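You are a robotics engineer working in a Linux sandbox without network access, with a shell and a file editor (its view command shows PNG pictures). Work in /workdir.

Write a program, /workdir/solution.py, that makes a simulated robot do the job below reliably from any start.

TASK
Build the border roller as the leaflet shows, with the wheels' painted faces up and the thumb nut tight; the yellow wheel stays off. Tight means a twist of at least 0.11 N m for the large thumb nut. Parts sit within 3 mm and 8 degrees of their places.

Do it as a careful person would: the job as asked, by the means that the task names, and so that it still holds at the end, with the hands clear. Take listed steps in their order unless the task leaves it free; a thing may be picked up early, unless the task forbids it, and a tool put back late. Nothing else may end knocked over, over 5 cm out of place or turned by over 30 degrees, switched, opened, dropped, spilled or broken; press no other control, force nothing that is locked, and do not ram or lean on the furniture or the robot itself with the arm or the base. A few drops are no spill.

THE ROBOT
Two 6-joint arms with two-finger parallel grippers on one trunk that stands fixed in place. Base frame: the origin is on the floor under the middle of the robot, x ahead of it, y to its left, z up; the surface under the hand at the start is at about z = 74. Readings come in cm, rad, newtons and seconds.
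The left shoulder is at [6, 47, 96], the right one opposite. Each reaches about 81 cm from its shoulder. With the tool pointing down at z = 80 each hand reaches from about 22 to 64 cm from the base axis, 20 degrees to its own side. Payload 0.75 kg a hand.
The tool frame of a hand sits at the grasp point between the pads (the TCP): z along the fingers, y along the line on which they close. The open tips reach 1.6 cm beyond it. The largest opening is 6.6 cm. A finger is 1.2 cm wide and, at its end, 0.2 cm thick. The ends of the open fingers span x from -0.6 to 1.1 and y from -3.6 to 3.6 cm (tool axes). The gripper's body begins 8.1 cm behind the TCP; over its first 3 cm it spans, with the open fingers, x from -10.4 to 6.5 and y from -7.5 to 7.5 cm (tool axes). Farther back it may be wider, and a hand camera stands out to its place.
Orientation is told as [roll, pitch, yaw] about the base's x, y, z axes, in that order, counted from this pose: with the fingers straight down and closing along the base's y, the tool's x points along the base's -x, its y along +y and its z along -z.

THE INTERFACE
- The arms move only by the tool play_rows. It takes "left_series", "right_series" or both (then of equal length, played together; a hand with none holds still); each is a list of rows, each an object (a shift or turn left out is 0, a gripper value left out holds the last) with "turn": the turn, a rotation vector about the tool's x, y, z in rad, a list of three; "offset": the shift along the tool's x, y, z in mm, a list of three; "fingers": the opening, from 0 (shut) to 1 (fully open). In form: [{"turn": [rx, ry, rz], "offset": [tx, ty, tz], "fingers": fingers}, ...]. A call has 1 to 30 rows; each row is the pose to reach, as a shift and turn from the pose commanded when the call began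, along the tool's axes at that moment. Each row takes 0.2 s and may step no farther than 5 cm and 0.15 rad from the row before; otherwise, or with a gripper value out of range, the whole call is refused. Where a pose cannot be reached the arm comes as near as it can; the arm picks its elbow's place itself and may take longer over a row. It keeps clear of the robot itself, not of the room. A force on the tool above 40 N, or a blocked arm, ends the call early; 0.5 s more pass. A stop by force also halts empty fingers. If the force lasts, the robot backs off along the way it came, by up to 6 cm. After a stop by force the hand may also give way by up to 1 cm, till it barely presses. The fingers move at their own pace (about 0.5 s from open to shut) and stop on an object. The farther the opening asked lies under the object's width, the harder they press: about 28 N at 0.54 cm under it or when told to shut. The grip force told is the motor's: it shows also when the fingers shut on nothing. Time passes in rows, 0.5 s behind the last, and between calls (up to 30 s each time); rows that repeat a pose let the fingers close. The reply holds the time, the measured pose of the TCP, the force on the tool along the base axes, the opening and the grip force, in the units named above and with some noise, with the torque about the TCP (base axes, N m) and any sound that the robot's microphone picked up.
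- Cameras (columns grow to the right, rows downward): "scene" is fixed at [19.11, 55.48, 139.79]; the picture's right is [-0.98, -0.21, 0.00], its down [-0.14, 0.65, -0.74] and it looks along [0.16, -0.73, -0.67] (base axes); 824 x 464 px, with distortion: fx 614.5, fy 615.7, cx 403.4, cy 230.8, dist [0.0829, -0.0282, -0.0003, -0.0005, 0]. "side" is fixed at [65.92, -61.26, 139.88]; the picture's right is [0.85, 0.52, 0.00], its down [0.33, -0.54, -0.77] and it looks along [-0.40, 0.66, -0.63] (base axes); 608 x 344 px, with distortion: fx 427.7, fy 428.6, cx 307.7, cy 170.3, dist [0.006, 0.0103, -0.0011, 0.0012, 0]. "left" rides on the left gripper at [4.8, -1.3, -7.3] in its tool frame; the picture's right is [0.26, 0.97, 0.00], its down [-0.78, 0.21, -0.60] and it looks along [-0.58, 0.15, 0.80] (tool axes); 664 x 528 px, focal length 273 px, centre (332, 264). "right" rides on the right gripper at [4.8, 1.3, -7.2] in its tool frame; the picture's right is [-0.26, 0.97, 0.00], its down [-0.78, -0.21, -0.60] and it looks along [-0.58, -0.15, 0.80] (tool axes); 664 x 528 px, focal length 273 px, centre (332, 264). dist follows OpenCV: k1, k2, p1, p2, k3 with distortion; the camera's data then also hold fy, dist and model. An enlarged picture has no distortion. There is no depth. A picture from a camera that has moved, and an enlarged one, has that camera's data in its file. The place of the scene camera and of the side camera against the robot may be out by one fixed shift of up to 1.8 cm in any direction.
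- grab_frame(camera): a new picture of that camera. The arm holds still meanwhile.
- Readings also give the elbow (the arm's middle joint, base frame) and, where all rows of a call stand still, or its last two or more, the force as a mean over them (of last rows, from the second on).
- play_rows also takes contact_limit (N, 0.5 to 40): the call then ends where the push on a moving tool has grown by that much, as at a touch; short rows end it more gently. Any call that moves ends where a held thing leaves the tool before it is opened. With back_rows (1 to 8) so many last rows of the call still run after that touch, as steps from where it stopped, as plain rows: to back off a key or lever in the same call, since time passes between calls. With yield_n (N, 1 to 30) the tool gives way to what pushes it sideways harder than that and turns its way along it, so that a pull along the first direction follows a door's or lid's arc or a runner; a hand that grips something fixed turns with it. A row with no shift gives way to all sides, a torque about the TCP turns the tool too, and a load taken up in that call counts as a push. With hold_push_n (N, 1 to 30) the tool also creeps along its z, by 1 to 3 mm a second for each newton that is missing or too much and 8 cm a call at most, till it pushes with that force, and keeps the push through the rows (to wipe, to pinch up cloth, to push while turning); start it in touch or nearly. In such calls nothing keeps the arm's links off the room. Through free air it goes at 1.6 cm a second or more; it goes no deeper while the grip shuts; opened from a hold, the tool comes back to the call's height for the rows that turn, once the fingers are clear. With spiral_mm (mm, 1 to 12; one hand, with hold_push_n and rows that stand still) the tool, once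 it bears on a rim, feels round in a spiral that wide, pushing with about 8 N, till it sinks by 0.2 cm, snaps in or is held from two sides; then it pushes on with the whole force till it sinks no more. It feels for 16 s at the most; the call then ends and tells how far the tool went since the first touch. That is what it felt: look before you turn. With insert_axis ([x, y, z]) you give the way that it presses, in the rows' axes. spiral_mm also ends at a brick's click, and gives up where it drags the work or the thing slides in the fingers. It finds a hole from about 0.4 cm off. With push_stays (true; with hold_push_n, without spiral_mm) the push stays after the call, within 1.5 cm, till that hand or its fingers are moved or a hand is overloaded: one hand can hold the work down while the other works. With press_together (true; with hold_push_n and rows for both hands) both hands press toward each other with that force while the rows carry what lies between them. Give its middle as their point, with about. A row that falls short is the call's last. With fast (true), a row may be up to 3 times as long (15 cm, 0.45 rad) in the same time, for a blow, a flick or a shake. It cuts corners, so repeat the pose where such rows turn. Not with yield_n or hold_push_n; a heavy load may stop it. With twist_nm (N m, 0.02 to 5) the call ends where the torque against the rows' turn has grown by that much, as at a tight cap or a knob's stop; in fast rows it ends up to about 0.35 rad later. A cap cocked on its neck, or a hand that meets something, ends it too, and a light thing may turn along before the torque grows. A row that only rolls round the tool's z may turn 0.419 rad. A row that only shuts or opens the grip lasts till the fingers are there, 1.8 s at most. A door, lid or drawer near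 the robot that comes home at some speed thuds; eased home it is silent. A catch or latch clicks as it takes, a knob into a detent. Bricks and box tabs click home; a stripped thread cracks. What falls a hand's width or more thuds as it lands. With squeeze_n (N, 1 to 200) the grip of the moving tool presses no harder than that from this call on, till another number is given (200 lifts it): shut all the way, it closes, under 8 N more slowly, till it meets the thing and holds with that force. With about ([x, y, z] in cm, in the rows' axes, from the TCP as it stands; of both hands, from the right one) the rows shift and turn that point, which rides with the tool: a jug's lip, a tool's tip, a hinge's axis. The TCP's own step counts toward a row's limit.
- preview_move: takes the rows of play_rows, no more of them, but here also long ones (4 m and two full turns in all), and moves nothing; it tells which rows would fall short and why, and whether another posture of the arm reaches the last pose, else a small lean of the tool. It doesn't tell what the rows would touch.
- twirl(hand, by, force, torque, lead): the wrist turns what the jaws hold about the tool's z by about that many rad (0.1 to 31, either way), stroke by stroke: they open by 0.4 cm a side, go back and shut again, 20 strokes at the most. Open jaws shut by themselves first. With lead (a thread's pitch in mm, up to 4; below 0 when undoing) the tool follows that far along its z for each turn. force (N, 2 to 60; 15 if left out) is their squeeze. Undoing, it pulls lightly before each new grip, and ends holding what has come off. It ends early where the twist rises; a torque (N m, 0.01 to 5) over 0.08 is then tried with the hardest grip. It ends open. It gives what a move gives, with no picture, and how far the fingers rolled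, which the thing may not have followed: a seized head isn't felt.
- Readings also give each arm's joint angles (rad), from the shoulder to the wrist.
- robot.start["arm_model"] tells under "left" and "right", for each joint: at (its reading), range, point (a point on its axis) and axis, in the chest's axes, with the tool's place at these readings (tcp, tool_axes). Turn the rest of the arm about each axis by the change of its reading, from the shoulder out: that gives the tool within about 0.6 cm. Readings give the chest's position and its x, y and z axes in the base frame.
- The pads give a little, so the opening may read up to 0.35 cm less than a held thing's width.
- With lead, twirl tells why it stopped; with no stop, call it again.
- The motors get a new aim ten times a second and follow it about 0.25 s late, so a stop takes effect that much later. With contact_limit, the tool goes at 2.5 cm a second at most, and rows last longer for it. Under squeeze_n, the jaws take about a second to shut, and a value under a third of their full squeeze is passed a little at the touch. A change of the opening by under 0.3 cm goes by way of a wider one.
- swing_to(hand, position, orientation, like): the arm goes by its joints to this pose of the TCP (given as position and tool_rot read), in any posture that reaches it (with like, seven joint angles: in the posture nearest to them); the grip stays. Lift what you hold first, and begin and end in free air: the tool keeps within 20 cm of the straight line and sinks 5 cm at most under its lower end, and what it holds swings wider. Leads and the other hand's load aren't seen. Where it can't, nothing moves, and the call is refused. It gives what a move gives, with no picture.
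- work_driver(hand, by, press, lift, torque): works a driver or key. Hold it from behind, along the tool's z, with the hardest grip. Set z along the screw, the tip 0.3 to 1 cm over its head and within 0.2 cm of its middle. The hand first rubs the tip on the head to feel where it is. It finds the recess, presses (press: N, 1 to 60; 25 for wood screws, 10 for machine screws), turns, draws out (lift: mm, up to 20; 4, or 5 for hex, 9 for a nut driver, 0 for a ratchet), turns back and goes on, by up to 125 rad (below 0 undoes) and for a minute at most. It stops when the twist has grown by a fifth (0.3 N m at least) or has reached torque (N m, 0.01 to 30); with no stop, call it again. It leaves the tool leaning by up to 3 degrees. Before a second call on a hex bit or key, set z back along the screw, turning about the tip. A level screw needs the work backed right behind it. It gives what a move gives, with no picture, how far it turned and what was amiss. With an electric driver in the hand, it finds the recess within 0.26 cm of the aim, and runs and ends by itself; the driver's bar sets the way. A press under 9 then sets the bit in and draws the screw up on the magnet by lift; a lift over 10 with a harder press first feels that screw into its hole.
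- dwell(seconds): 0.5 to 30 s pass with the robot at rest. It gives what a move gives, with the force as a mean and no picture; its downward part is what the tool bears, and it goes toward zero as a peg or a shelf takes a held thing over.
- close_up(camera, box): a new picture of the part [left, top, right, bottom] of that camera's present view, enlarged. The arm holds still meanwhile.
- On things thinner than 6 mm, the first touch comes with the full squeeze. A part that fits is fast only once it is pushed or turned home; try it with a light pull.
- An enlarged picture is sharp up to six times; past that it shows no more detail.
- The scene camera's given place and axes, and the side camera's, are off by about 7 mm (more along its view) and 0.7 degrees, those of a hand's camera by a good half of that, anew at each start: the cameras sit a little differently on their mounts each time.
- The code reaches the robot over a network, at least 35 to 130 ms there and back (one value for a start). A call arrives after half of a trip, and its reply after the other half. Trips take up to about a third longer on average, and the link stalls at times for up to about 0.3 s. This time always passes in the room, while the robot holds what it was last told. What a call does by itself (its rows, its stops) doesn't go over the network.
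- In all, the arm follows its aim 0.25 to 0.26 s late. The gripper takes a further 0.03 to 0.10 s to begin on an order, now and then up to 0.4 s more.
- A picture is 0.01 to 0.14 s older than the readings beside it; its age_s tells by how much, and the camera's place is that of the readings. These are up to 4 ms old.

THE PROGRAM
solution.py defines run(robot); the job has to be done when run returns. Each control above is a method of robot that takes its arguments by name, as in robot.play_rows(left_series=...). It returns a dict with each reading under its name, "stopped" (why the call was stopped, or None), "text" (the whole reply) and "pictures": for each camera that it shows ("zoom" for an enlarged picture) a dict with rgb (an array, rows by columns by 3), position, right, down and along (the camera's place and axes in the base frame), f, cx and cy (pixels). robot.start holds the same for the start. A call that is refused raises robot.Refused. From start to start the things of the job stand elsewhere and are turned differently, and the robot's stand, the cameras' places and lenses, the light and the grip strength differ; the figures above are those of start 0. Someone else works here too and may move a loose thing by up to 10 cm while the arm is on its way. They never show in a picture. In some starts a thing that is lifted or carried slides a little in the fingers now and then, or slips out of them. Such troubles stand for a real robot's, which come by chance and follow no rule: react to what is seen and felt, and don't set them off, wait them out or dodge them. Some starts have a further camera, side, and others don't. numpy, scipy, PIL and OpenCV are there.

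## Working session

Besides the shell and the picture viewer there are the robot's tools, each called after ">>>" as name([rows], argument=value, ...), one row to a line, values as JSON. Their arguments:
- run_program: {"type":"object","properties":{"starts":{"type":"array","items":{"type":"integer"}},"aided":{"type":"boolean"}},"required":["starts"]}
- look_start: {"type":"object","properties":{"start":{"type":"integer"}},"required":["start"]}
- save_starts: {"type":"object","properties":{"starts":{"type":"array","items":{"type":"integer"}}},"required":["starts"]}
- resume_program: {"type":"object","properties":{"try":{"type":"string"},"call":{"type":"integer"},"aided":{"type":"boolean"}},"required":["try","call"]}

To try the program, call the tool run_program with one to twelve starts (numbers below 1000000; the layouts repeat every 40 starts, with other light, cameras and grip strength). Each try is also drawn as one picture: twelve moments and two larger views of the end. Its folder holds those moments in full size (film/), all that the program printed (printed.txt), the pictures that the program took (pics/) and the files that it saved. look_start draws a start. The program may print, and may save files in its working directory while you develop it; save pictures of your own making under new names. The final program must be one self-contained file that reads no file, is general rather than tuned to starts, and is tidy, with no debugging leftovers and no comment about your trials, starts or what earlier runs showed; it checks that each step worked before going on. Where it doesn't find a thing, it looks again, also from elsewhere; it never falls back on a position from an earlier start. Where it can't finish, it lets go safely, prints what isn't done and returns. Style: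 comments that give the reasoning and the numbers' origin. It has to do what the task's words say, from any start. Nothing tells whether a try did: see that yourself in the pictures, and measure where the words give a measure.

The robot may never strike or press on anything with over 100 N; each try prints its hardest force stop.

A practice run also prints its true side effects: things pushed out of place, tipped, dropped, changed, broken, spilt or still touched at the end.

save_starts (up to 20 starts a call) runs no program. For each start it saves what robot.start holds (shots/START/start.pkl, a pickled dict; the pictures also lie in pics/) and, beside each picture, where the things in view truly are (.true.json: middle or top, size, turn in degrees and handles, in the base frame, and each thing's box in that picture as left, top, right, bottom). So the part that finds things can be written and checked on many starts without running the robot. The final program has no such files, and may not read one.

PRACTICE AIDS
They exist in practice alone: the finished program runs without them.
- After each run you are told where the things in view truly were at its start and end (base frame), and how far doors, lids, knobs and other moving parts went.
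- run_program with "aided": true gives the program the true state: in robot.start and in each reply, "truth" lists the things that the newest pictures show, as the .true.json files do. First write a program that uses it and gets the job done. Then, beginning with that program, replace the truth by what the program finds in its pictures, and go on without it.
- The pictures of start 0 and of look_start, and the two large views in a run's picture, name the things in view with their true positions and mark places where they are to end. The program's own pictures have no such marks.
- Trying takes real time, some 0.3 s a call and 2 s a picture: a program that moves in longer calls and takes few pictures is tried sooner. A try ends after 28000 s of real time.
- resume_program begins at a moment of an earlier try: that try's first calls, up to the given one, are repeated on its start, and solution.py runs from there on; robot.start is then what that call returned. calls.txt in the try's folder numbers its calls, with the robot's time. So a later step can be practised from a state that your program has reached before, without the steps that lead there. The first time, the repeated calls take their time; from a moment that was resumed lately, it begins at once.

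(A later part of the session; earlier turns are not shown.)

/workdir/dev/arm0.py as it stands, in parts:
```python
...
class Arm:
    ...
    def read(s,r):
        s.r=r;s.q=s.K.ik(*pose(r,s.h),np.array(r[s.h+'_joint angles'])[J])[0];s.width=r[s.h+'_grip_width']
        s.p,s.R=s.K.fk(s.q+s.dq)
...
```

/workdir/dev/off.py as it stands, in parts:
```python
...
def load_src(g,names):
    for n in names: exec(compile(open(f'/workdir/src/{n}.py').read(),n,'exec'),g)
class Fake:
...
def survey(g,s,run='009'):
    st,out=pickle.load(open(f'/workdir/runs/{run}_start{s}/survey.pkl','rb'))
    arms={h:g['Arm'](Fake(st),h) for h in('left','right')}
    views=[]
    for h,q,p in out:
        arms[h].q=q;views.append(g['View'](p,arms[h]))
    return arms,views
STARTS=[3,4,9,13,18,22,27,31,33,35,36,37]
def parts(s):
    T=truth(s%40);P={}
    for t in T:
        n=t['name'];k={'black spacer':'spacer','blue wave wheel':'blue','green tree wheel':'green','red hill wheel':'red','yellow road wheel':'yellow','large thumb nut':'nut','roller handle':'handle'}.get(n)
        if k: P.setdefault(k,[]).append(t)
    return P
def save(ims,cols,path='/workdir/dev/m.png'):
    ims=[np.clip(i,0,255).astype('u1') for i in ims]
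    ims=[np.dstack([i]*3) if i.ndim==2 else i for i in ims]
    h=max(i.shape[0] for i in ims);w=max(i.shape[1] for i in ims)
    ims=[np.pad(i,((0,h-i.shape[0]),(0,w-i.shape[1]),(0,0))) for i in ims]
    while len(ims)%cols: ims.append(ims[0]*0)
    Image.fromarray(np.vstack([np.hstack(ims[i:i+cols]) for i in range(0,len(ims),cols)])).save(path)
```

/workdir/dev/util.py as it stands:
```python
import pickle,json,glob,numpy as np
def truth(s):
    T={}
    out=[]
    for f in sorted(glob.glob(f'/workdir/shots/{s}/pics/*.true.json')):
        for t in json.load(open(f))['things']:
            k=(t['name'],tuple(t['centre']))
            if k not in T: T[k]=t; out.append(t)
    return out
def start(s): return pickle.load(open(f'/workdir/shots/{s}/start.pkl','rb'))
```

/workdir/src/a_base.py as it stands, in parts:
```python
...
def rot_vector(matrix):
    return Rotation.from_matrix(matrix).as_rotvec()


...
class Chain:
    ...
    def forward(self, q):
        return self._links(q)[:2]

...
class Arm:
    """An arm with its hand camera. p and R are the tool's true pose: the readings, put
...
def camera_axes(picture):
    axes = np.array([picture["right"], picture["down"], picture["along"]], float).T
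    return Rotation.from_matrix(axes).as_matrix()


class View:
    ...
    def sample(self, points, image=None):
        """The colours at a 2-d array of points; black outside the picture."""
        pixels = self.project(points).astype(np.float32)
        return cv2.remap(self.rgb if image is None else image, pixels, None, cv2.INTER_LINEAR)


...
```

View /workdir/dev/m.png

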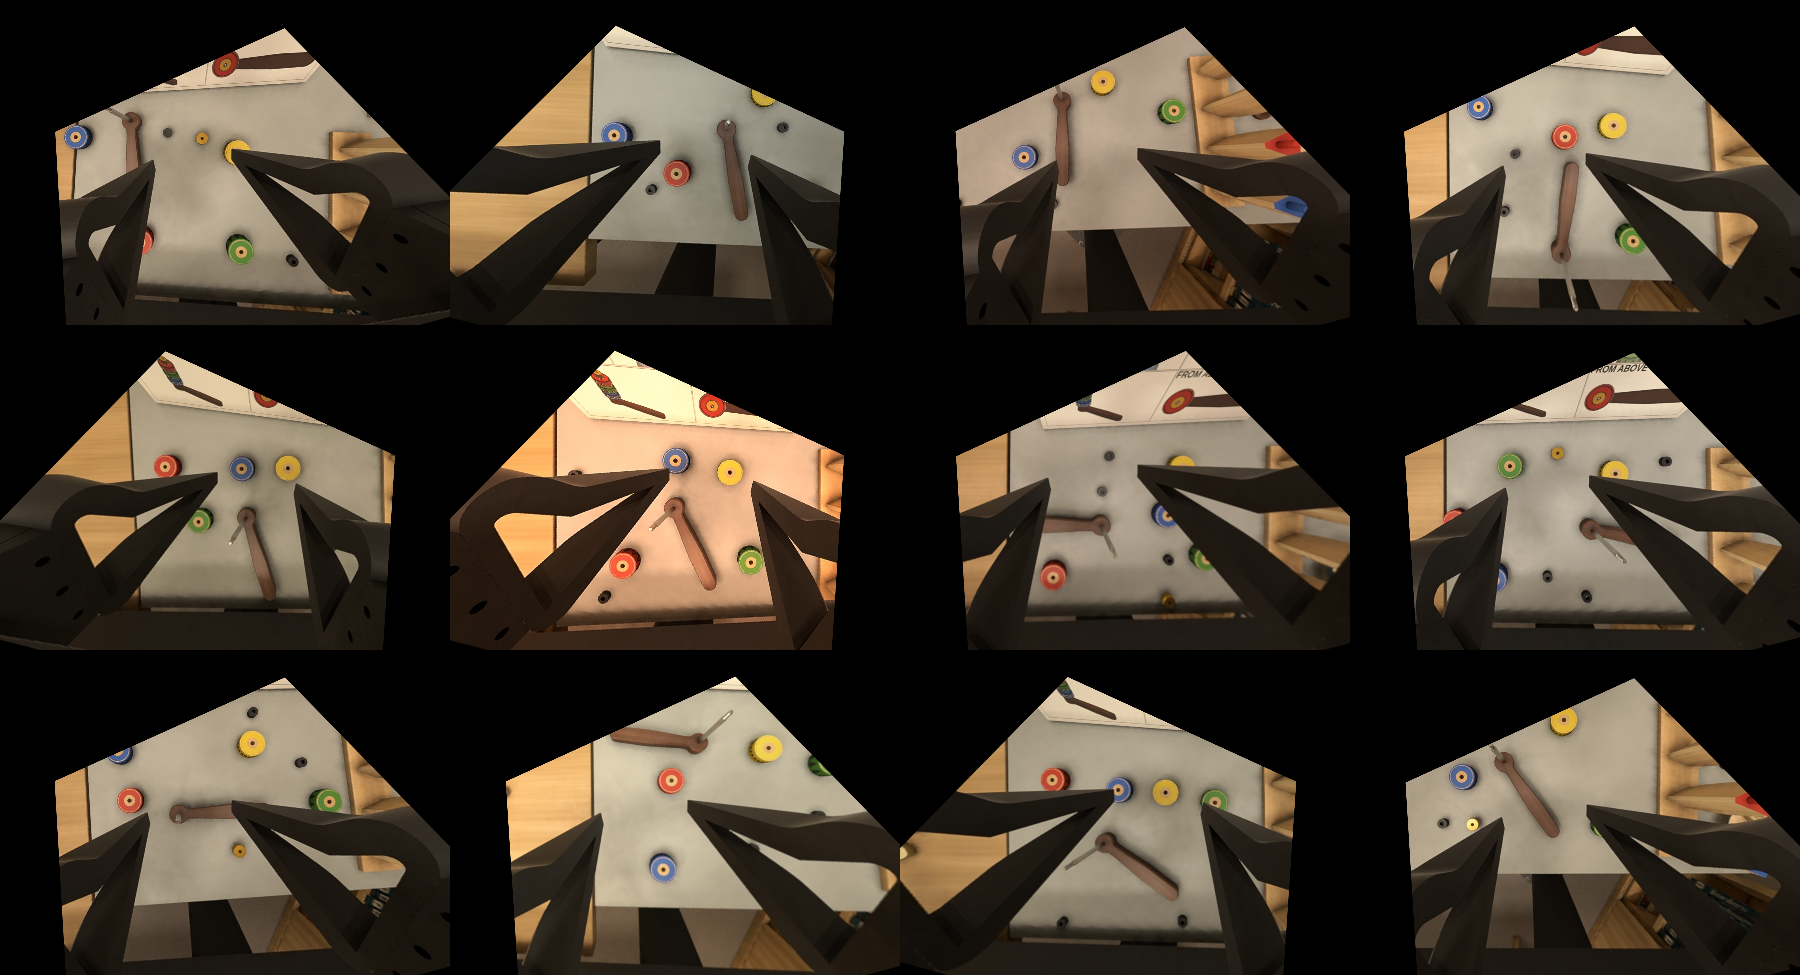

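```bash
cd /workdir; cat > dev/t3.py <<'E'
from off import *
load_src(globals(),['a_base'])
CELL=.125
X,Y=np.meshgrid(np.arange(12,72,CELL),np.arange(-42,42,CELL),indexing='ij')
def kern(r,w):
    n=int((r+2*w)/CELL)+1;g=np.arange(-n,n+1)*CELL;x,y=np.meshgrid(g,g,indexing='ij');d=np.hypot(x,y)
    k=np.exp(-.5*((d-r)/w)**2);k/=k.sum();a=np.arctan2(y,x)
    return (k*np.cos(2*a)).astype('f4'),(k*np.sin(2*a)).astype('f4')
def edges(top):
    L=np.log(cv2.GaussianBlur(top,(0,0),.8)+15)
    gx,gy=np.gradient(L,CELL,axis=(0,1))
    a,b,m=(gx*gx-gy*gy).sum(2),2*(gx*gy).sum(2),(gx*gx+gy*gy).sum(2)
    return a/(m+.3**2),b/(m+.3**2)
def ring(E,r,w=.08):
    kc,ks=kern(r,w);return cv2.filter2D(E[0],-1,kc)+cv2.filter2D(E[1],-1,ks)
import time
for s in STARTS[:6]:
    arms,views=survey(globals(),s);P=parts(s);t=time.time()
    for i,v in enumerate(views):
        top=v.sample(np.dstack([X,Y,X*0+75.6]));E=edges(top)
        S=np.minimum(ring(E,1.1),ring(E,2.25))
        pk=np.argwhere((S==ndimage.maximum_filter(S,15))&(S>.35));o=[]
        for a,b in pk:
            p=np.array([X[a,b],Y[a,b]]);d={k:np.linalg.norm(p-P[k][0]['centre'][:2]) for k in('blue','green','red','yellow') if k in P};k=min(d,key=d.get)
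            o.append(f'{k if d[k]<4 else "FALSE"}:{S[a,b]:.2f}({d[k]:.1f})')
        print(s,i,*o)
    print(time.time()-t)
E
cd dev; python3 t3.py
```

```text
3 0 green:0.78(3.1) red:0.78(2.0) blue:0.84(3.5) FALSE:0.36(26.9)
3 1 yellow:0.76(2.9) blue:0.87(2.4) FALSE:0.38(13.7) FALSE:0.38(24.9)
3 2 green:0.50(1.3) red:0.39(0.8) FALSE:0.39(6.1) blue:0.87(2.3) FALSE:0.37(6.9)
3 3 yellow:0.85(1.6) blue:0.86(3.2) FALSE:0.61(17.4)
3 4 red:0.82(1.3) yellow:0.81(2.3) blue:0.82(2.8) FALSE:0.43(18.4)
3 5 red:0.78(0.3) yellow:0.73(1.9) FALSE:0.37(26.0)
3 6 green:0.76(1.3) FALSE:0.35(6.3) blue:0.91(1.9) FALSE:0.36(13.6) FALSE:0.60(16.0)
3 7 green:0.78(1.0) FALSE:0.36(33.3)
3 8 yellow:0.72(1.4) FALSE:0.37(7.1) FALSE:0.42(27.4)
3 9 FALSE:0.38(31.7) green:0.75(0.6)
3 10 yellow:0.78(0.8) FALSE:0.55(20.6)
3 11 yellow:0.80(1.3) blue:0.74(3.0) FALSE:0.36(7.5) FALSE:0.41(22.2)
3 12 red:0.78(1.5) yellow:0.68(0.2) blue:0.82(1.6)
3 13 red:0.64(0.8) green:0.73(1.0) yellow:0.69(0.9) FALSE:0.66(19.1)
1.7015459537506104
4 0 blue:0.57(0.8)
4 1 red:0.82(0.4) blue:0.87(0.7)
4 2 blue:0.83(0.7)
4 3 FALSE:0.41(13.8) green:0.59(1.7) red:0.83(0.7) blue:0.83(0.5) FALSE:0.51(13.8)
4 4 red:0.81(1.1) FALSE:0.44(28.9) blue:0.83(1.0) yellow:0.61(2.0) FALSE:0.36(13.9)
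4 5 green:0.77(0.8) red:0.82(0.6) blue:0.84(0.4) yellow:0.80(0.5)
4 6 red:0.82(0.4) blue:0.85(0.5) FALSE:0.37(10.2) yellow:0.79(0.4) FALSE:0.51(11.7)
4 7 green:0.71(1.5) yellow:0.77(2.3) FALSE:0.67(13.2)
4 8 green:0.82(1.1) red:0.81(1.0) blue:0.81(2.1) yellow:0.80(1.7) FALSE:0.75(12.4)
4 9 green:0.79(0.8) red:0.49(0.5) FALSE:0.47(12.4)
4 10 FALSE:0.46(7.9) red:0.83(0.9) FALSE:0.51(13.2)
4 11 FALSE:0.40(19.4) green:0.83(1.5) red:0.86(1.9) blue:0.85(2.5)
4 12 FALSE:0.35(8.0) red:0.81(1.4) blue:0.81(2.1) yellow:0.71(1.7) FALSE:0.69(13.4)
4 13 red:0.79(1.2) blue:0.63(1.7) FALSE:0.37(8.8)
1.6486279964447021
9 0 blue:0.76(2.9) FALSE:0.89(4.1)
9 1 blue:0.85(1.9) green:0.49(1.9) red:0.83(2.4)
9 2 blue:0.84(1.8)
9 3 FALSE:0.37(12.3) blue:0.86(2.6) green:0.50(3.1) FALSE:0.82(5.0) FALSE:0.85(4.0)
9 4 blue:0.50(3.0) green:0.77(3.9) FALSE:0.78(5.4) FALSE:0.81(5.0)
9 5 blue:0.83(1.7) green:0.78(1.2) yellow:0.86(2.1)
9 6 blue:0.80(1.8) green:0.88(2.2) yellow:0.89(2.7)
9 7 green:0.76(2.0)
9 8 FALSE:0.42(18.4)
9 9 green:0.79(1.9)
9 10 FALSE:0.41(12.6) FALSE:0.38(8.7) green:0.80(1.8) yellow:0.76(2.7)
9 11 blue:0.82(3.5) FALSE:0.39(11.5) FALSE:0.38(18.6) green:0.80(2.3) FALSE:0.83(5.3) yellow:0.71(3.6)
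9 12 FALSE:0.37(11.1) blue:0.79(0.8) green:0.82(1.0) red:0.81(1.8)
9 13 green:0.82(1.8) yellow:0.75(2.4)
1.5853912830352783
13 0 FALSE:0.42(12.3) green:0.82(2.6) blue:0.79(1.4)
13 1 FALSE:0.43(25.2) red:0.82(1.8) yellow:0.78(2.5) blue:0.82(1.2)
13 2 red:0.38(0.4) blue:0.39(1.3)
13 3 red:0.87(1.0) yellow:0.84(0.5) blue:0.88(2.5) FALSE:0.54(18.4)
13 4 red:0.85(0.0) yellow:0.72(0.7) FALSE:0.40(19.9)
13 5 green:0.84(3.0) red:0.82(1.2) yellow:0.78(1.7) blue:0.82(1.7) FALSE:0.65(16.3)
13 6 green:0.64(2.1) red:0.84(1.2) yellow:0.75(0.8) blue:0.72(2.4)
13 7 FALSE:0.36(15.5) green:0.80(1.2) FALSE:0.38(33.1)
13 8 red:0.87(2.1)
13 9 green:0.81(0.3) yellow:0.70(0.9)
13 10 red:0.87(1.0) yellow:0.81(1.1) FALSE:0.49(20.1)
13 11 green:0.76(0.8) FALSE:0.52(32.7) red:0.89(1.7) yellow:0.75(1.3) blue:0.78(2.8) FALSE:0.36(21.5)
13 12 FALSE:0.47(27.2) red:0.85(0.9) yellow:0.75(0.6) blue:0.85(1.9) FALSE:0.57(19.1)
13 13 green:0.83(0.8) red:0.86(0.4) yellow:0.70(0.3) blue:0.85(1.2)
1.5844500064849854
18 0 green:0.79(2.9) red:0.84(3.0)
18 1 green:0.80(1.9) FALSE:0.41(9.9) blue:0.90(3.1) red:0.81(2.3)
18 2 green:0.79(0.5) red:0.85(0.7)
18 3 green:0.84(1.5) FALSE:0.38(5.2) yellow:0.66(2.9) blue:0.84(2.2) red:0.90(1.8) FALSE:0.46(18.0)
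18 4 green:0.87(3.0) FALSE:0.37(5.2) FALSE:0.40(28.1) FALSE:0.68(5.6) FALSE:0.86(4.2) red:0.88(2.8)
18 5 green:0.36(1.5) FALSE:0.38(5.6) yellow:0.77(3.6) blue:0.79(2.7) red:0.81(1.6) FALSE:0.36(22.0)
18 6 FALSE:0.35(28.2) green:0.81(1.7) FALSE:0.47(11.0) FALSE:0.41(5.6) yellow:0.67(2.4) blue:0.54(1.7) red:0.84(1.3) FALSE:0.57(13.1)
18 7 green:0.84(2.8) green:0.36(1.9) yellow:0.84(1.3) FALSE:0.65(15.5) FALSE:0.57(25.0)
18 8 green:0.48(3.3) FALSE:0.42(10.0) blue:0.81(2.3) yellow:0.85(1.6) red:0.88(3.5) FALSE:0.37(21.6)
18 9 FALSE:0.47(9.7) blue:0.84(1.3) yellow:0.82(0.8) FALSE:0.91(14.6)
18 10 green:0.85(1.6) blue:0.78(1.3) yellow:0.81(1.6) FALSE:0.55(17.7)
18 11 green:0.85(2.7) red:0.88(3.2) blue:0.83(1.3) yellow:0.87(0.5) FALSE:0.47(16.6)
18 12 green:0.87(2.4) FALSE:0.52(9.2) yellow:0.82(1.0) blue:0.80(1.4) red:0.86(2.5) FALSE:0.68(15.4) FALSE:0.36(22.9)
18 13 green:0.73(2.3) FALSE:0.44(9.3) blue:0.80(0.9) yellow:0.77(1.0) red:0.88(2.1)
1.588439702987671
22 0 red:0.80(3.0)
22 1 FALSE:0.42(11.3) blue:0.90(3.7)
22 2 red:0.82(1.6)
22 3 yellow:0.61(1.6) blue:0.87(1.5) FALSE:0.60(12.8) FALSE:0.55(13.8)
22 4 red:0.61(1.4) blue:0.84(1.9) FALSE:0.39(13.2)
22 5 FALSE:0.81(4.6) FALSE:0.38(10.0) FALSE:0.45(11.1) yellow:0.71(2.3) blue:0.85(2.1)
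22 6 red:0.78(2.6) FALSE:0.50(10.3) yellow:0.58(1.4) blue:0.87(1.7) FALSE:0.42(12.1) FALSE:0.40(12.2)
22 7 green:0.70(2.5) red:0.83(3.8) yellow:0.59(2.3) FALSE:0.68(13.3) FALSE:0.45(24.4) FALSE:0.40(23.2)
22 8 FALSE:0.43(10.6) FALSE:0.39(8.9) yellow:0.55(2.3) blue:0.80(2.7) FALSE:0.36(20.9)
22 9 green:0.63(2.4) yellow:0.66(1.8) FALSE:0.62(13.3)
22 10 yellow:0.80(2.7) blue:0.82(2.2) FALSE:0.67(12.3)
22 11 green:0.73(1.8) yellow:0.65(1.8) blue:0.80(2.2) FALSE:0.50(14.0)
22 12 red:0.74(2.0) green:0.40(1.0) green:0.36(1.6) FALSE:0.41(11.1) FALSE:0.39(9.3) yellow:0.69(1.1) blue:0.78(1.1) FALSE:0.73(11.7)
22 13 red:0.72(1.8) FALSE:0.38(13.6) green:0.76(1.3) FALSE:0.45(9.1) yellow:0.72(1.0) blue:0.76(0.9) FALSE:0.84(12.1)
1.6060056686401367
```

```bash
cd /workdir; cat > dev/t4.py <<'E'
exec(open('t3.py').read().split('import time')[0])
rows=[]
def ann(v,p,h,r):
    a=np.linspace(0,2*np.pi,48,endpoint=False)
    return np.median(v.sample(np.dstack([p[0]+r*np.cos(a),p[1]+r*np.sin(a),a*0+74+h]))[0],0)
for s in STARTS:
    arms,views=survey(globals(),s);P=parts(s)
    for h in arms:
        px=np.concatenate([v.sample(np.dstack([X,Y,X*0+74])[160:340:4,200:470:4]).reshape(-1,3) for v in views if v.arm.side==h])
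        px=px[px.sum(1)>.5*np.percentile(px.sum(1),80)];arms[h].mat=np.median(px,0)
    for i,v in enumerate(views):
        top=v.sample(np.dstack([X,Y,X*0+75.6]));E=edges(top)
        S=np.minimum(ring(E,1.1),ring(E,2.25));S3=ring(E,.435)
        pk=np.argwhere((S==ndimage.maximum_filter(S,15))&(S>.55))
        for a,b in pk:
            p=np.array([X[a,b],Y[a,b]]);d={k:np.linalg.norm(p-P[k][0]['centre'][:2]) for k in('blue','green','red','yellow') if k in P};k=min(d,key=d.get)
            m=v.arm.mat
            rows.append((k if d[k]<5.7 else 'false',s,i,S[a,b],S3[a,b],*(ann(v,p,1.6,1.65)/m),*(ann(v,p,1.6,.78)/m),*(ann(v,p,1.6,.15)/m),*(ann(v,p,1.6,3.4)/m)))
for k in('blue','green','red','yellow','false'):
    A=np.array([r[3:] for r in rows if r[0]==k])
    pa,hub,hole,su=A[:,2:5],A[:,5:8],A[:,8:11],A[:,11:14]
    F=np.c_[A[:,:2],np.log(pa[:,0]/pa[:,1]),np.log(pa[:,2]/pa[:,1]),np.log(hub[:,0]/hub[:,1]),np.log(hub[:,2]/hub[:,1]),hub.mean(1)/su.mean(1),hole.mean(1)/hub.mean(1),su.mean(1),pa.mean(1)/su.mean(1)]
    print(k,len(A),'S S3 paint(R/G,B/G) hub(R/G,B/G) hub/sur hole/hub sur paint/sur');print(np.percentile(F,[0,5,50,95,100],axis=0))
E
cd dev; python3 t4.py
```

```text
blue 103 S S3 paint(R/G,B/G) hub(R/G,B/G) hub/sur hole/hub sur paint/sur
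[[ 0.56  0.19 -0.48  0.44 -0.15 -0.32  0.96  0.13  0.33  0.66]
 [ 0.64  0.33 -0.43  0.47  0.05 -0.3   1.02  0.17  0.7   0.68]
 [ 0.83  0.6  -0.34  0.52  0.17 -0.24  1.1   0.31  0.92  0.75]
 [ 0.88  0.93 -0.26  0.59  0.19 -0.11  1.41  0.56  1.05  0.96]
 [ 0.91  0.98 -0.15  0.61  0.2  -0.03  3.1   0.68  1.14  2.07]]
green 90 S S3 paint(R/G,B/G) hub(R/G,B/G) hub/sur hole/hub sur paint/sur
[[ 0.59 -0.15 -0.51 -0.79 -0.06 -0.39  0.95  0.14  0.21  0.6 ]
 [ 0.65  0.37 -0.49 -0.78  0.07 -0.34  1.04  0.18  0.58  0.61]
 [ 0.8   0.64 -0.43 -0.64  0.16 -0.3   1.12  0.3   0.89  0.69]
 [ 0.86  0.94 -0.34 -0.49  0.19 -0.25  1.79  0.54  0.99  1.08]
 [ 0.88  0.98 -0.22 -0.46  0.21 -0.2   4.01  0.91  1.07  2.28]]
red 95 S S3 paint(R/G,B/G) hub(R/G,B/G) hub/sur hole/hub sur paint/sur
[[ 0.6  -0.09  0.7  -0.35 -0.03 -0.33  1.    0.09  0.22  0.6 ]
 [ 0.68  0.51  0.76 -0.27  0.13 -0.32  1.03  0.17  0.68  0.62]
 [ 0.83  0.7   0.9  -0.14  0.19 -0.28  1.11  0.29  0.9   0.72]
 [ 0.89  0.94  1.04 -0.07  0.23 -0.23  1.45  0.5   1.07  0.95]
 [ 0.91  0.98  1.06 -0.06  0.26 -0.23  4.51  0.68  1.12  2.8 ]]
yellow 103 S S3 paint(R/G,B/G) hub(R/G,B/G) hub/sur hole/hub sur paint/sur
[[ 0.55  0.23 -0.23 -1.17 -0.12 -0.48  0.96  0.17  0.53  0.91]
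 [ 0.61  0.38 -0.05 -1.12  0.04 -0.43  1.01  0.23  0.75  0.96]
 [ 0.77  0.74  0.13 -1.    0.18 -0.33  1.09  0.33  0.92  1.03]
 [ 0.85  0.92  0.15 -0.8   0.19 -0.28  1.35  0.44  1.03  1.28]
 [ 0.89  0.96  0.15 -0.68  0.2  -0.26  1.97  0.6   1.1   1.88]]
false 35 S S3 paint(R/G,B/G) hub(R/G,B/G) hub/sur hole/hub sur paint/sur
[[ 0.55 -0.1  -0.38 -0.19  0.16 -0.82  0.53  0.18  0.53  0.37]
 [ 0.56 -0.09  0.39 -0.19  0.18 -0.82  0.55  0.58  0.58  0.39]
 [ 0.65  0.14  1.02 -0.16  0.27 -0.74  0.59  0.86  1.17  0.43]
 [ 0.83  0.84  1.07 -0.07  0.29 -0.16  1.41  1.02  1.4   0.95]
 [ 0.91  0.85  1.07  0.55  0.29 -0.12  1.77  1.04  1.44  1.14]]
```

```bash
cd /workdir; cat dev/t1.py; cat > dev/t5.py <<'E'
from off import *
import cv2
S=pickle.load(open('/workdir/runs/008_start22/shots.pkl','rb'))
print([(s['tag'],s['rgb'].shape) for s in S])
B={s['tag']:s for s in S}
ims=[cv2.resize((255*(B[t]['rgb']/255.)**.6),(500,400)) for t in('spacer_hover','spacer_low','spacer_grip','spacer_held','wheel_hover','wheel_low','wheel_held','wheel_pin0','nut_hover','nut_low','nut_held','nut_pinz0','spacer_pin0','spacer_pinz0','spacer_pin1','spacer_pinz1')]
save(ims,4)
E
cd dev; python3 t5.py
```

```text
from rect import *
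from scipy.optimize import least_squares
from scipy import ndimage as ndi
def proj(s,c,R,P):
    d=(P-c)@R;return np.stack([s['cx']+s['f']*d[...,0]/d[...,2],s['cy']+s['f']*d[...,1]/d[...,2]],-1)
def fit(s,X,radii):
    c,R,p,Rt=cam(s);img=cv2.GaussianBlur(s['rgb'].astype('f4'),(0,0),1)
    a=np.linspace(0,2*np.pi,72,endpoint=False);U=np.stack([np.cos(a),np.sin(a),0*a],1)
    X=np.array(X,float);w=np.zeros(3)
    for span in(.4,.25,.1,.04):
        pts=[]
        for r in radii:
            t=np.linspace(-span,span,41)
            uv=proj(s,c,R,X+(U@rv(w).T)[:,None]*(r+t)[None,:,None]).astype('f4')
            pr=cv2.remap(img,uv[...,0],uv[...,1],cv2.INTER_LINEAR);g=np.linalg.norm(np.gradient(pr,axis=1),axis=2)
            k=g.argmax(1);pts.append(uv[np.arange(72),k])
        def res(x):
            n=rv([x[3],x[4],0])[:,2];o=[]
            for r,u in zip(radii,pts):
                d=np.c_[(u-[s['cx'],s['cy']])/s['f'],np.ones(len(u))]@R.T
                P=c+d*((x[:3]-c)@n/(d@n))[:,None];o.append(np.linalg.norm(P-x[:3],axis=1)-r)
            return np.r_[np.concatenate(o),(x[2]-X[2])*(3 if span>.2 else 0),x[3:]*(10 if span>.2 else .01)]
        o=least_squares(res,np.r_[X,w[:2]],loss='cauchy',f_scale=span/8);X=o.x[:3];w=np.r_[o.x[3:],0]
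    return X,w*57.3,Rt.T@(X-p),np.median(np.abs(o.fun)),[np.median(f) for f in o.fun[:-3].reshape(len(radii),-1)]
for n,X,radii in[('wheel',[27.8,8.5,75.6],[1.1,.435]),('nut',[31.3,17.8,75.4],[1.15,.34]),('spacer',[38.2,7,74.8],[.44])]:
    for t in('hover','low','grip'):
        r=fit(B[n+'_'+t],X,radii);print(n,t,(r[0]-X)*10,*r[1:])
    s=B[n+'_held'];c,R,p,Rt=cam(s);r=fit(s,p+Rt@r[2],radii);print('held',*r)
[('fing', (528, 664, 3)), ('fingz', (528, 664, 3)), ('spacer_hover', (528, 664, 3)), ('spacer_low', (528, 664, 3)), ('spacer_grip', (528, 664, 3)), ('spacer_held', (528, 664, 3)), ('spacer_pin0', (528, 664, 3)), ('spacer_pinz0', (528, 664, 3)), ('spacer_pin1', (528, 664, 3)), ('spacer_pinz1', (528, 664, 3)), ('wheel_hover', (528, 664, 3)), ('wheel_low', (528, 664, 3)), ('wheel_grip', (528, 664, 3)), ('wheel_held', (528, 664, 3)), ('wheel_pin0', (528, 664, 3)), ('wheel_pinz0', (528, 664, 3)), ('wheel_pin1', (528, 664, 3)), ('wheel_pinz1', (528, 664, 3)), ('nut_hover', (528, 664, 3)), ('nut_low', (528, 664, 3)), ('nut_grip', (528, 664, 3)), ('nut_held', (528, 664, 3)), ('nut_pin0', (528, 664, 3)), ('nut_pinz0', (528, 664, 3)), ('nut_pin1', (528, 664, 3)), ('nut_pinz1', (528, 664, 3)), ('shut', (528, 664, 3)), ('open', (528, 664, 3)), ('openz', (528, 664, 3))]
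```

View /workdir/dev/m.png

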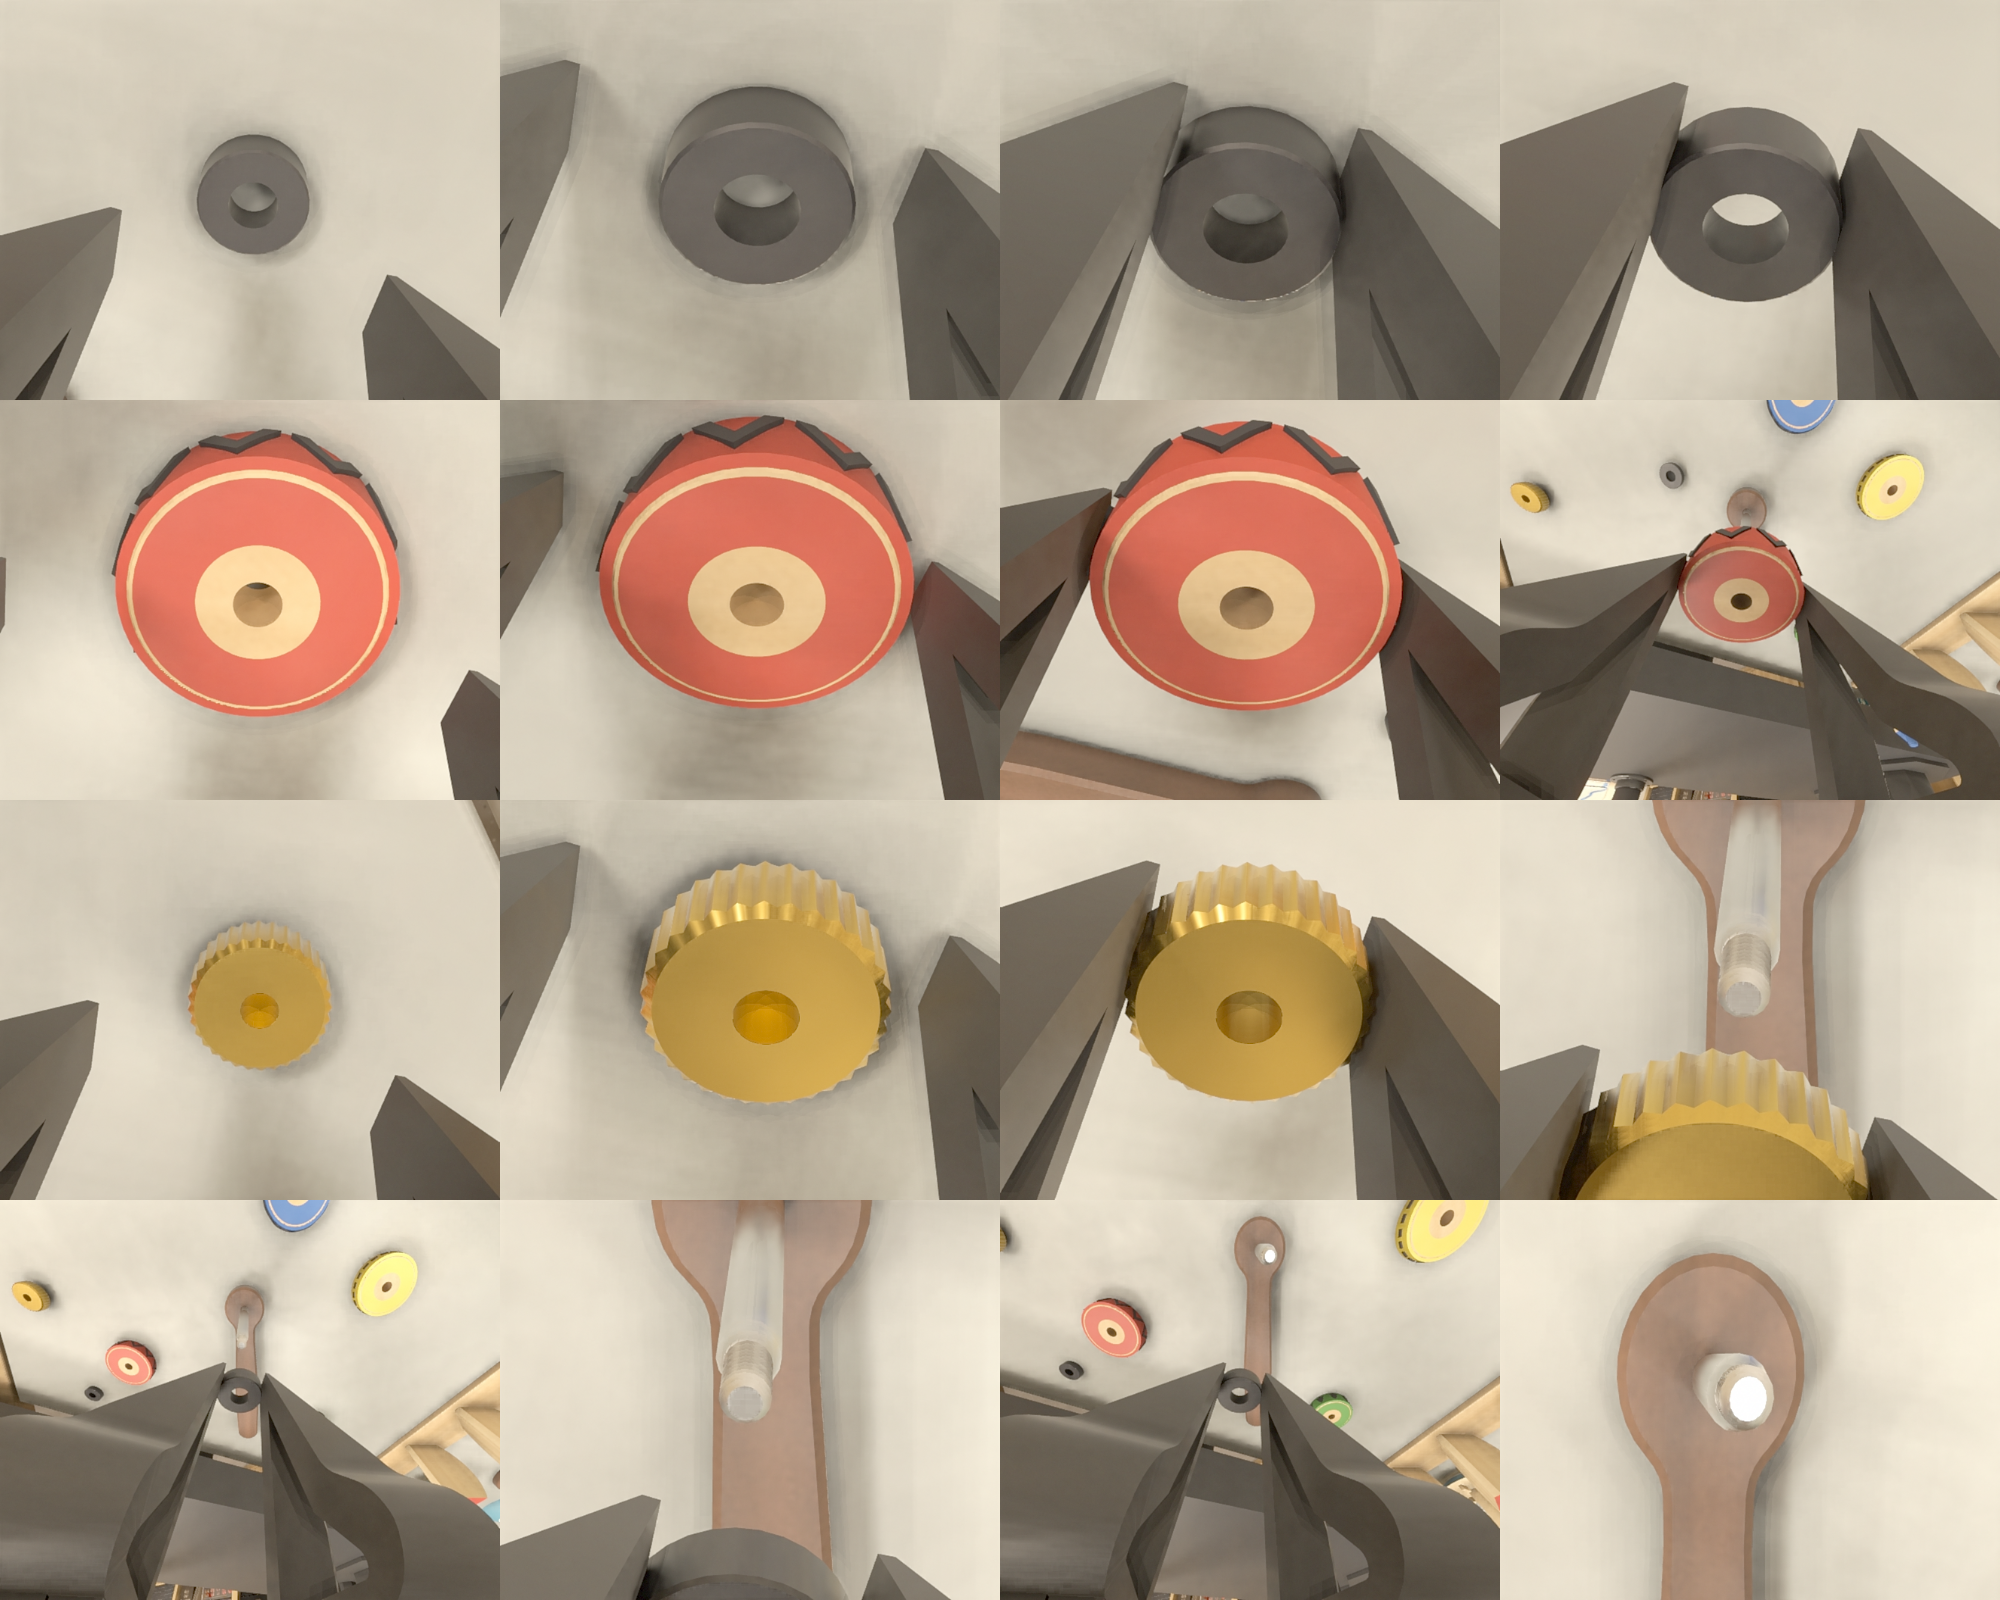

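```bash
cd /workdir/dev; cat > t6.py <<'E'
from off import *
load_src(globals(),['a_base'])
for s in STARTS[:5]:
    st,out=pickle.load(open(f'/workdir/runs/009_start{s}/survey.pkl','rb'))
    for side in('left','right'):
        a=Arm(Fake(st),side);M=[];W=[]
        for h,q,p in out:
            if h==side:
                P,R=a.chain.forward(q);M.append(R.T@(p['position']-P));W.append(rot_vector(a.mount_R.T@R.T@camera_axes(p))*57.3)
        print(s,side,a.mount_p,np.median(M,0),np.std(M,0),np.median(W,0),np.std(W,0),st['pictures'][side]['f'],[round(p['age_s'],2) for h,q,p in out if h==side])
E
python3 t6.py; cat ../runs/009_start3/calls.txt | cut -c1-150 | head -12
```

```text
3 left [ 4.83 -1.31 -7.31] [ 4.83 -1.28 -7.32] [0.03 0.01 0.02] [ 0.01 -0.04 -0.14] [0.05 0.02 0.03] 272.7 [0.05, 0.04, 0.05, 0.04, 0.03, 0.03, 0.06]
3 right [ 4.71  1.39 -7.16] [ 4.74  1.34 -7.18] [0.08 0.1  0.01] [-0.   -0.12 -0.05] [0.04 0.08 0.07] 272.7 [0.05, 0.02, 0.04, 0.03, 0.04, 0.04, 0.02]
4 left [ 4.85 -1.3  -7.31] [ 4.83 -1.29 -7.32] [0.02 0.03 0.02] [0.03 0.02 0.06] [0.09 0.03 0.08] 272.7 [0.05, 0.05, 0.03, 0.05, 0.03, 0.05, 0.03]
4 right [ 4.75  1.36 -7.2 ] [ 4.77  1.31 -7.18] [0.06 0.06 0.03] [ 0.01 -0.01 -0.04] [0.07 0.04 0.04] 272.7 [0.03, 0.05, 0.03, 0.03, 0.04, 0.06, 0.04]
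9 left [ 4.83 -1.28 -7.36] [ 4.85 -1.28 -7.35] [0.04 0.01 0.02] [ 0.01 -0.    0.1 ] [0.09 0.06 0.07] 272.7 [0.03, 0.04, 0.05, 0.03, 0.04, 0.03, 0.03]
9 right [ 4.91  1.17 -7.19] [ 4.88  1.18 -7.17] [0.08 0.1  0.02] [0.05 0.07 0.09] [0.06 0.05 0.03] 272.7 [0.04, 0.04, 0.05, 0.03, 0.03, 0.05, 0.04]
13 left [ 4.86 -1.28 -7.3 ] [ 4.84 -1.28 -7.33] [0.02 0.03 0.02] [ 0.08 -0.04 -0.03] [0.1  0.05 0.07] 272.7 [0.03, 0.04, 0.05, 0.05, 0.05, 0.03, 0.04]
13 right [ 4.82  1.19 -7.2 ] [ 4.82  1.23 -7.19] [0.06 0.07 0.02] [-0.01 -0.09 -0.08] [0.08 0.08 0.05] 272.7 [0.05, 0.02, 0.04, 0.04, 0.04, 0.01, 0.01]
18 left [ 4.87 -1.29 -7.33] [ 4.85 -1.28 -7.33] [0.02 0.02 0.01] [ 0.11 -0.02 -0.04] [0.04 0.04 0.04] 272.7 [0.12, 0.12, 0.12, 0.09, 0.1, 0.1, 0.1]
18 right [ 4.68  1.25 -7.17] [ 4.78  1.25 -7.19] [0.08 0.07 0.03] [-0.02 -0.01 -0.03] [0.07 0.04 0.05] 272.7 [0.11, 0.1, 0.1, 0.1, 0.1, 0.12, 0.12]
1 0.8 s swing_to
2 1.6 s swing_to
3 4.5 s play_rows
4 6.7 s play_rows
5 8.7 s play_rows
6 8.8 s grab_frame
7 10.7 s play_rows
8 10.8 s grab_frame
9 14.2 s play_rows
10 14.3 s grab_frame
11 18.1 s play_rows
12 18.2 s grab_frame
```

```bash
cd /workdir/dev; cat > t6.py <<'E'
from off import *
load_src(globals(),['a_base'])
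np.set_printoptions(precision=3)
for s in STARTS[:3]:
    st,out=pickle.load(open(f'/workdir/runs/009_start{s}/survey.pkl','rb'))
    for side in('left','right'):
        a=Arm(Fake(st),side);A=[];B=[]
        O=[(q,p) for h,q,p in out if h==side]+[(a.q,st['pictures'][side])]
        for q,p in O:
            P,R=a.chain.forward(q);A.append(np.c_[R,np.eye(3)]);B.append(p['position']-P)
        x,*_=np.linalg.lstsq(np.vstack(A),np.concatenate(B),rcond=None)
        print(s,side,x,(np.vstack(A)@x-np.concatenate(B)).reshape(-1,3).std(0))
print(p['position'],p['right'],st['right_position'],st['arm_model']['right'])
E
python3 t6.py
```

```text
3 left [ 4.814 -1.274 -7.212 -0.001 -0.021  0.118] [0.014 0.012 0.02 ]
3 right [ 4.834  1.286 -7.239  0.095  0.095 -0.066] [0.013 0.018 0.01 ]
4 left [ 4.849 -1.275 -7.388  0.004 -0.034 -0.074] [0.022 0.015 0.016]
4 right [ 4.835  1.283 -7.273  0.072  0.064 -0.077] [0.01  0.012 0.018]
9 left [ 4.826 -1.281 -7.24  -0.005  0.018  0.121] [0.012 0.024 0.017]
9 right [ 4.826  1.268 -7.241 -0.074 -0.103 -0.061] [0.013 0.018 0.014]
[ 29.9   -5.28 106.4 ] [ 0.255  0.967 -0.016] [34.74, -6.54, 99.18] {'at': [0.9526, 0.51452, 0.0, 1.05715, 0.0014, 1.5865, 0.95086], 'range': [[-3.05433, 3.05433], [-1.81514, 1.22173], [0.0, 0.0], [0.03491, 3.10669], [-3.05433, 3.05433], [-1.8326, 2.19911], [-3.05433, 3.05433]], 'point': [[6.0, -47.0, -4.81], [6.0, -47.0, 0.0], [6.0, -47.0, 0.0], [17.56, -30.74, 23.18], [29.15, -14.44, 23.16], [34.95, -6.3, 23.15], [34.84, -6.43, 12.68]], 'axis': [[0.0, 0.0, 1.0], [-0.8149, 0.5796, 0.0], [0.0, 0.0, 0.0], [-0.8149, 0.5796, 0.0], [0.5796, 0.8149, -0.001], [-0.8149, 0.5796, 0.0014], [-0.0108, -0.0128, -0.9999]], 'slides': [False, False, False, False, False, False, False], 'tcp': [34.74, -6.55, 3.18], 'tool_axes': [[-1.0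, -0.0008, 0.01], [-0.0009, 0.9999, -0.0128], [-0.01, -0.0128, -0.9999]]}
```

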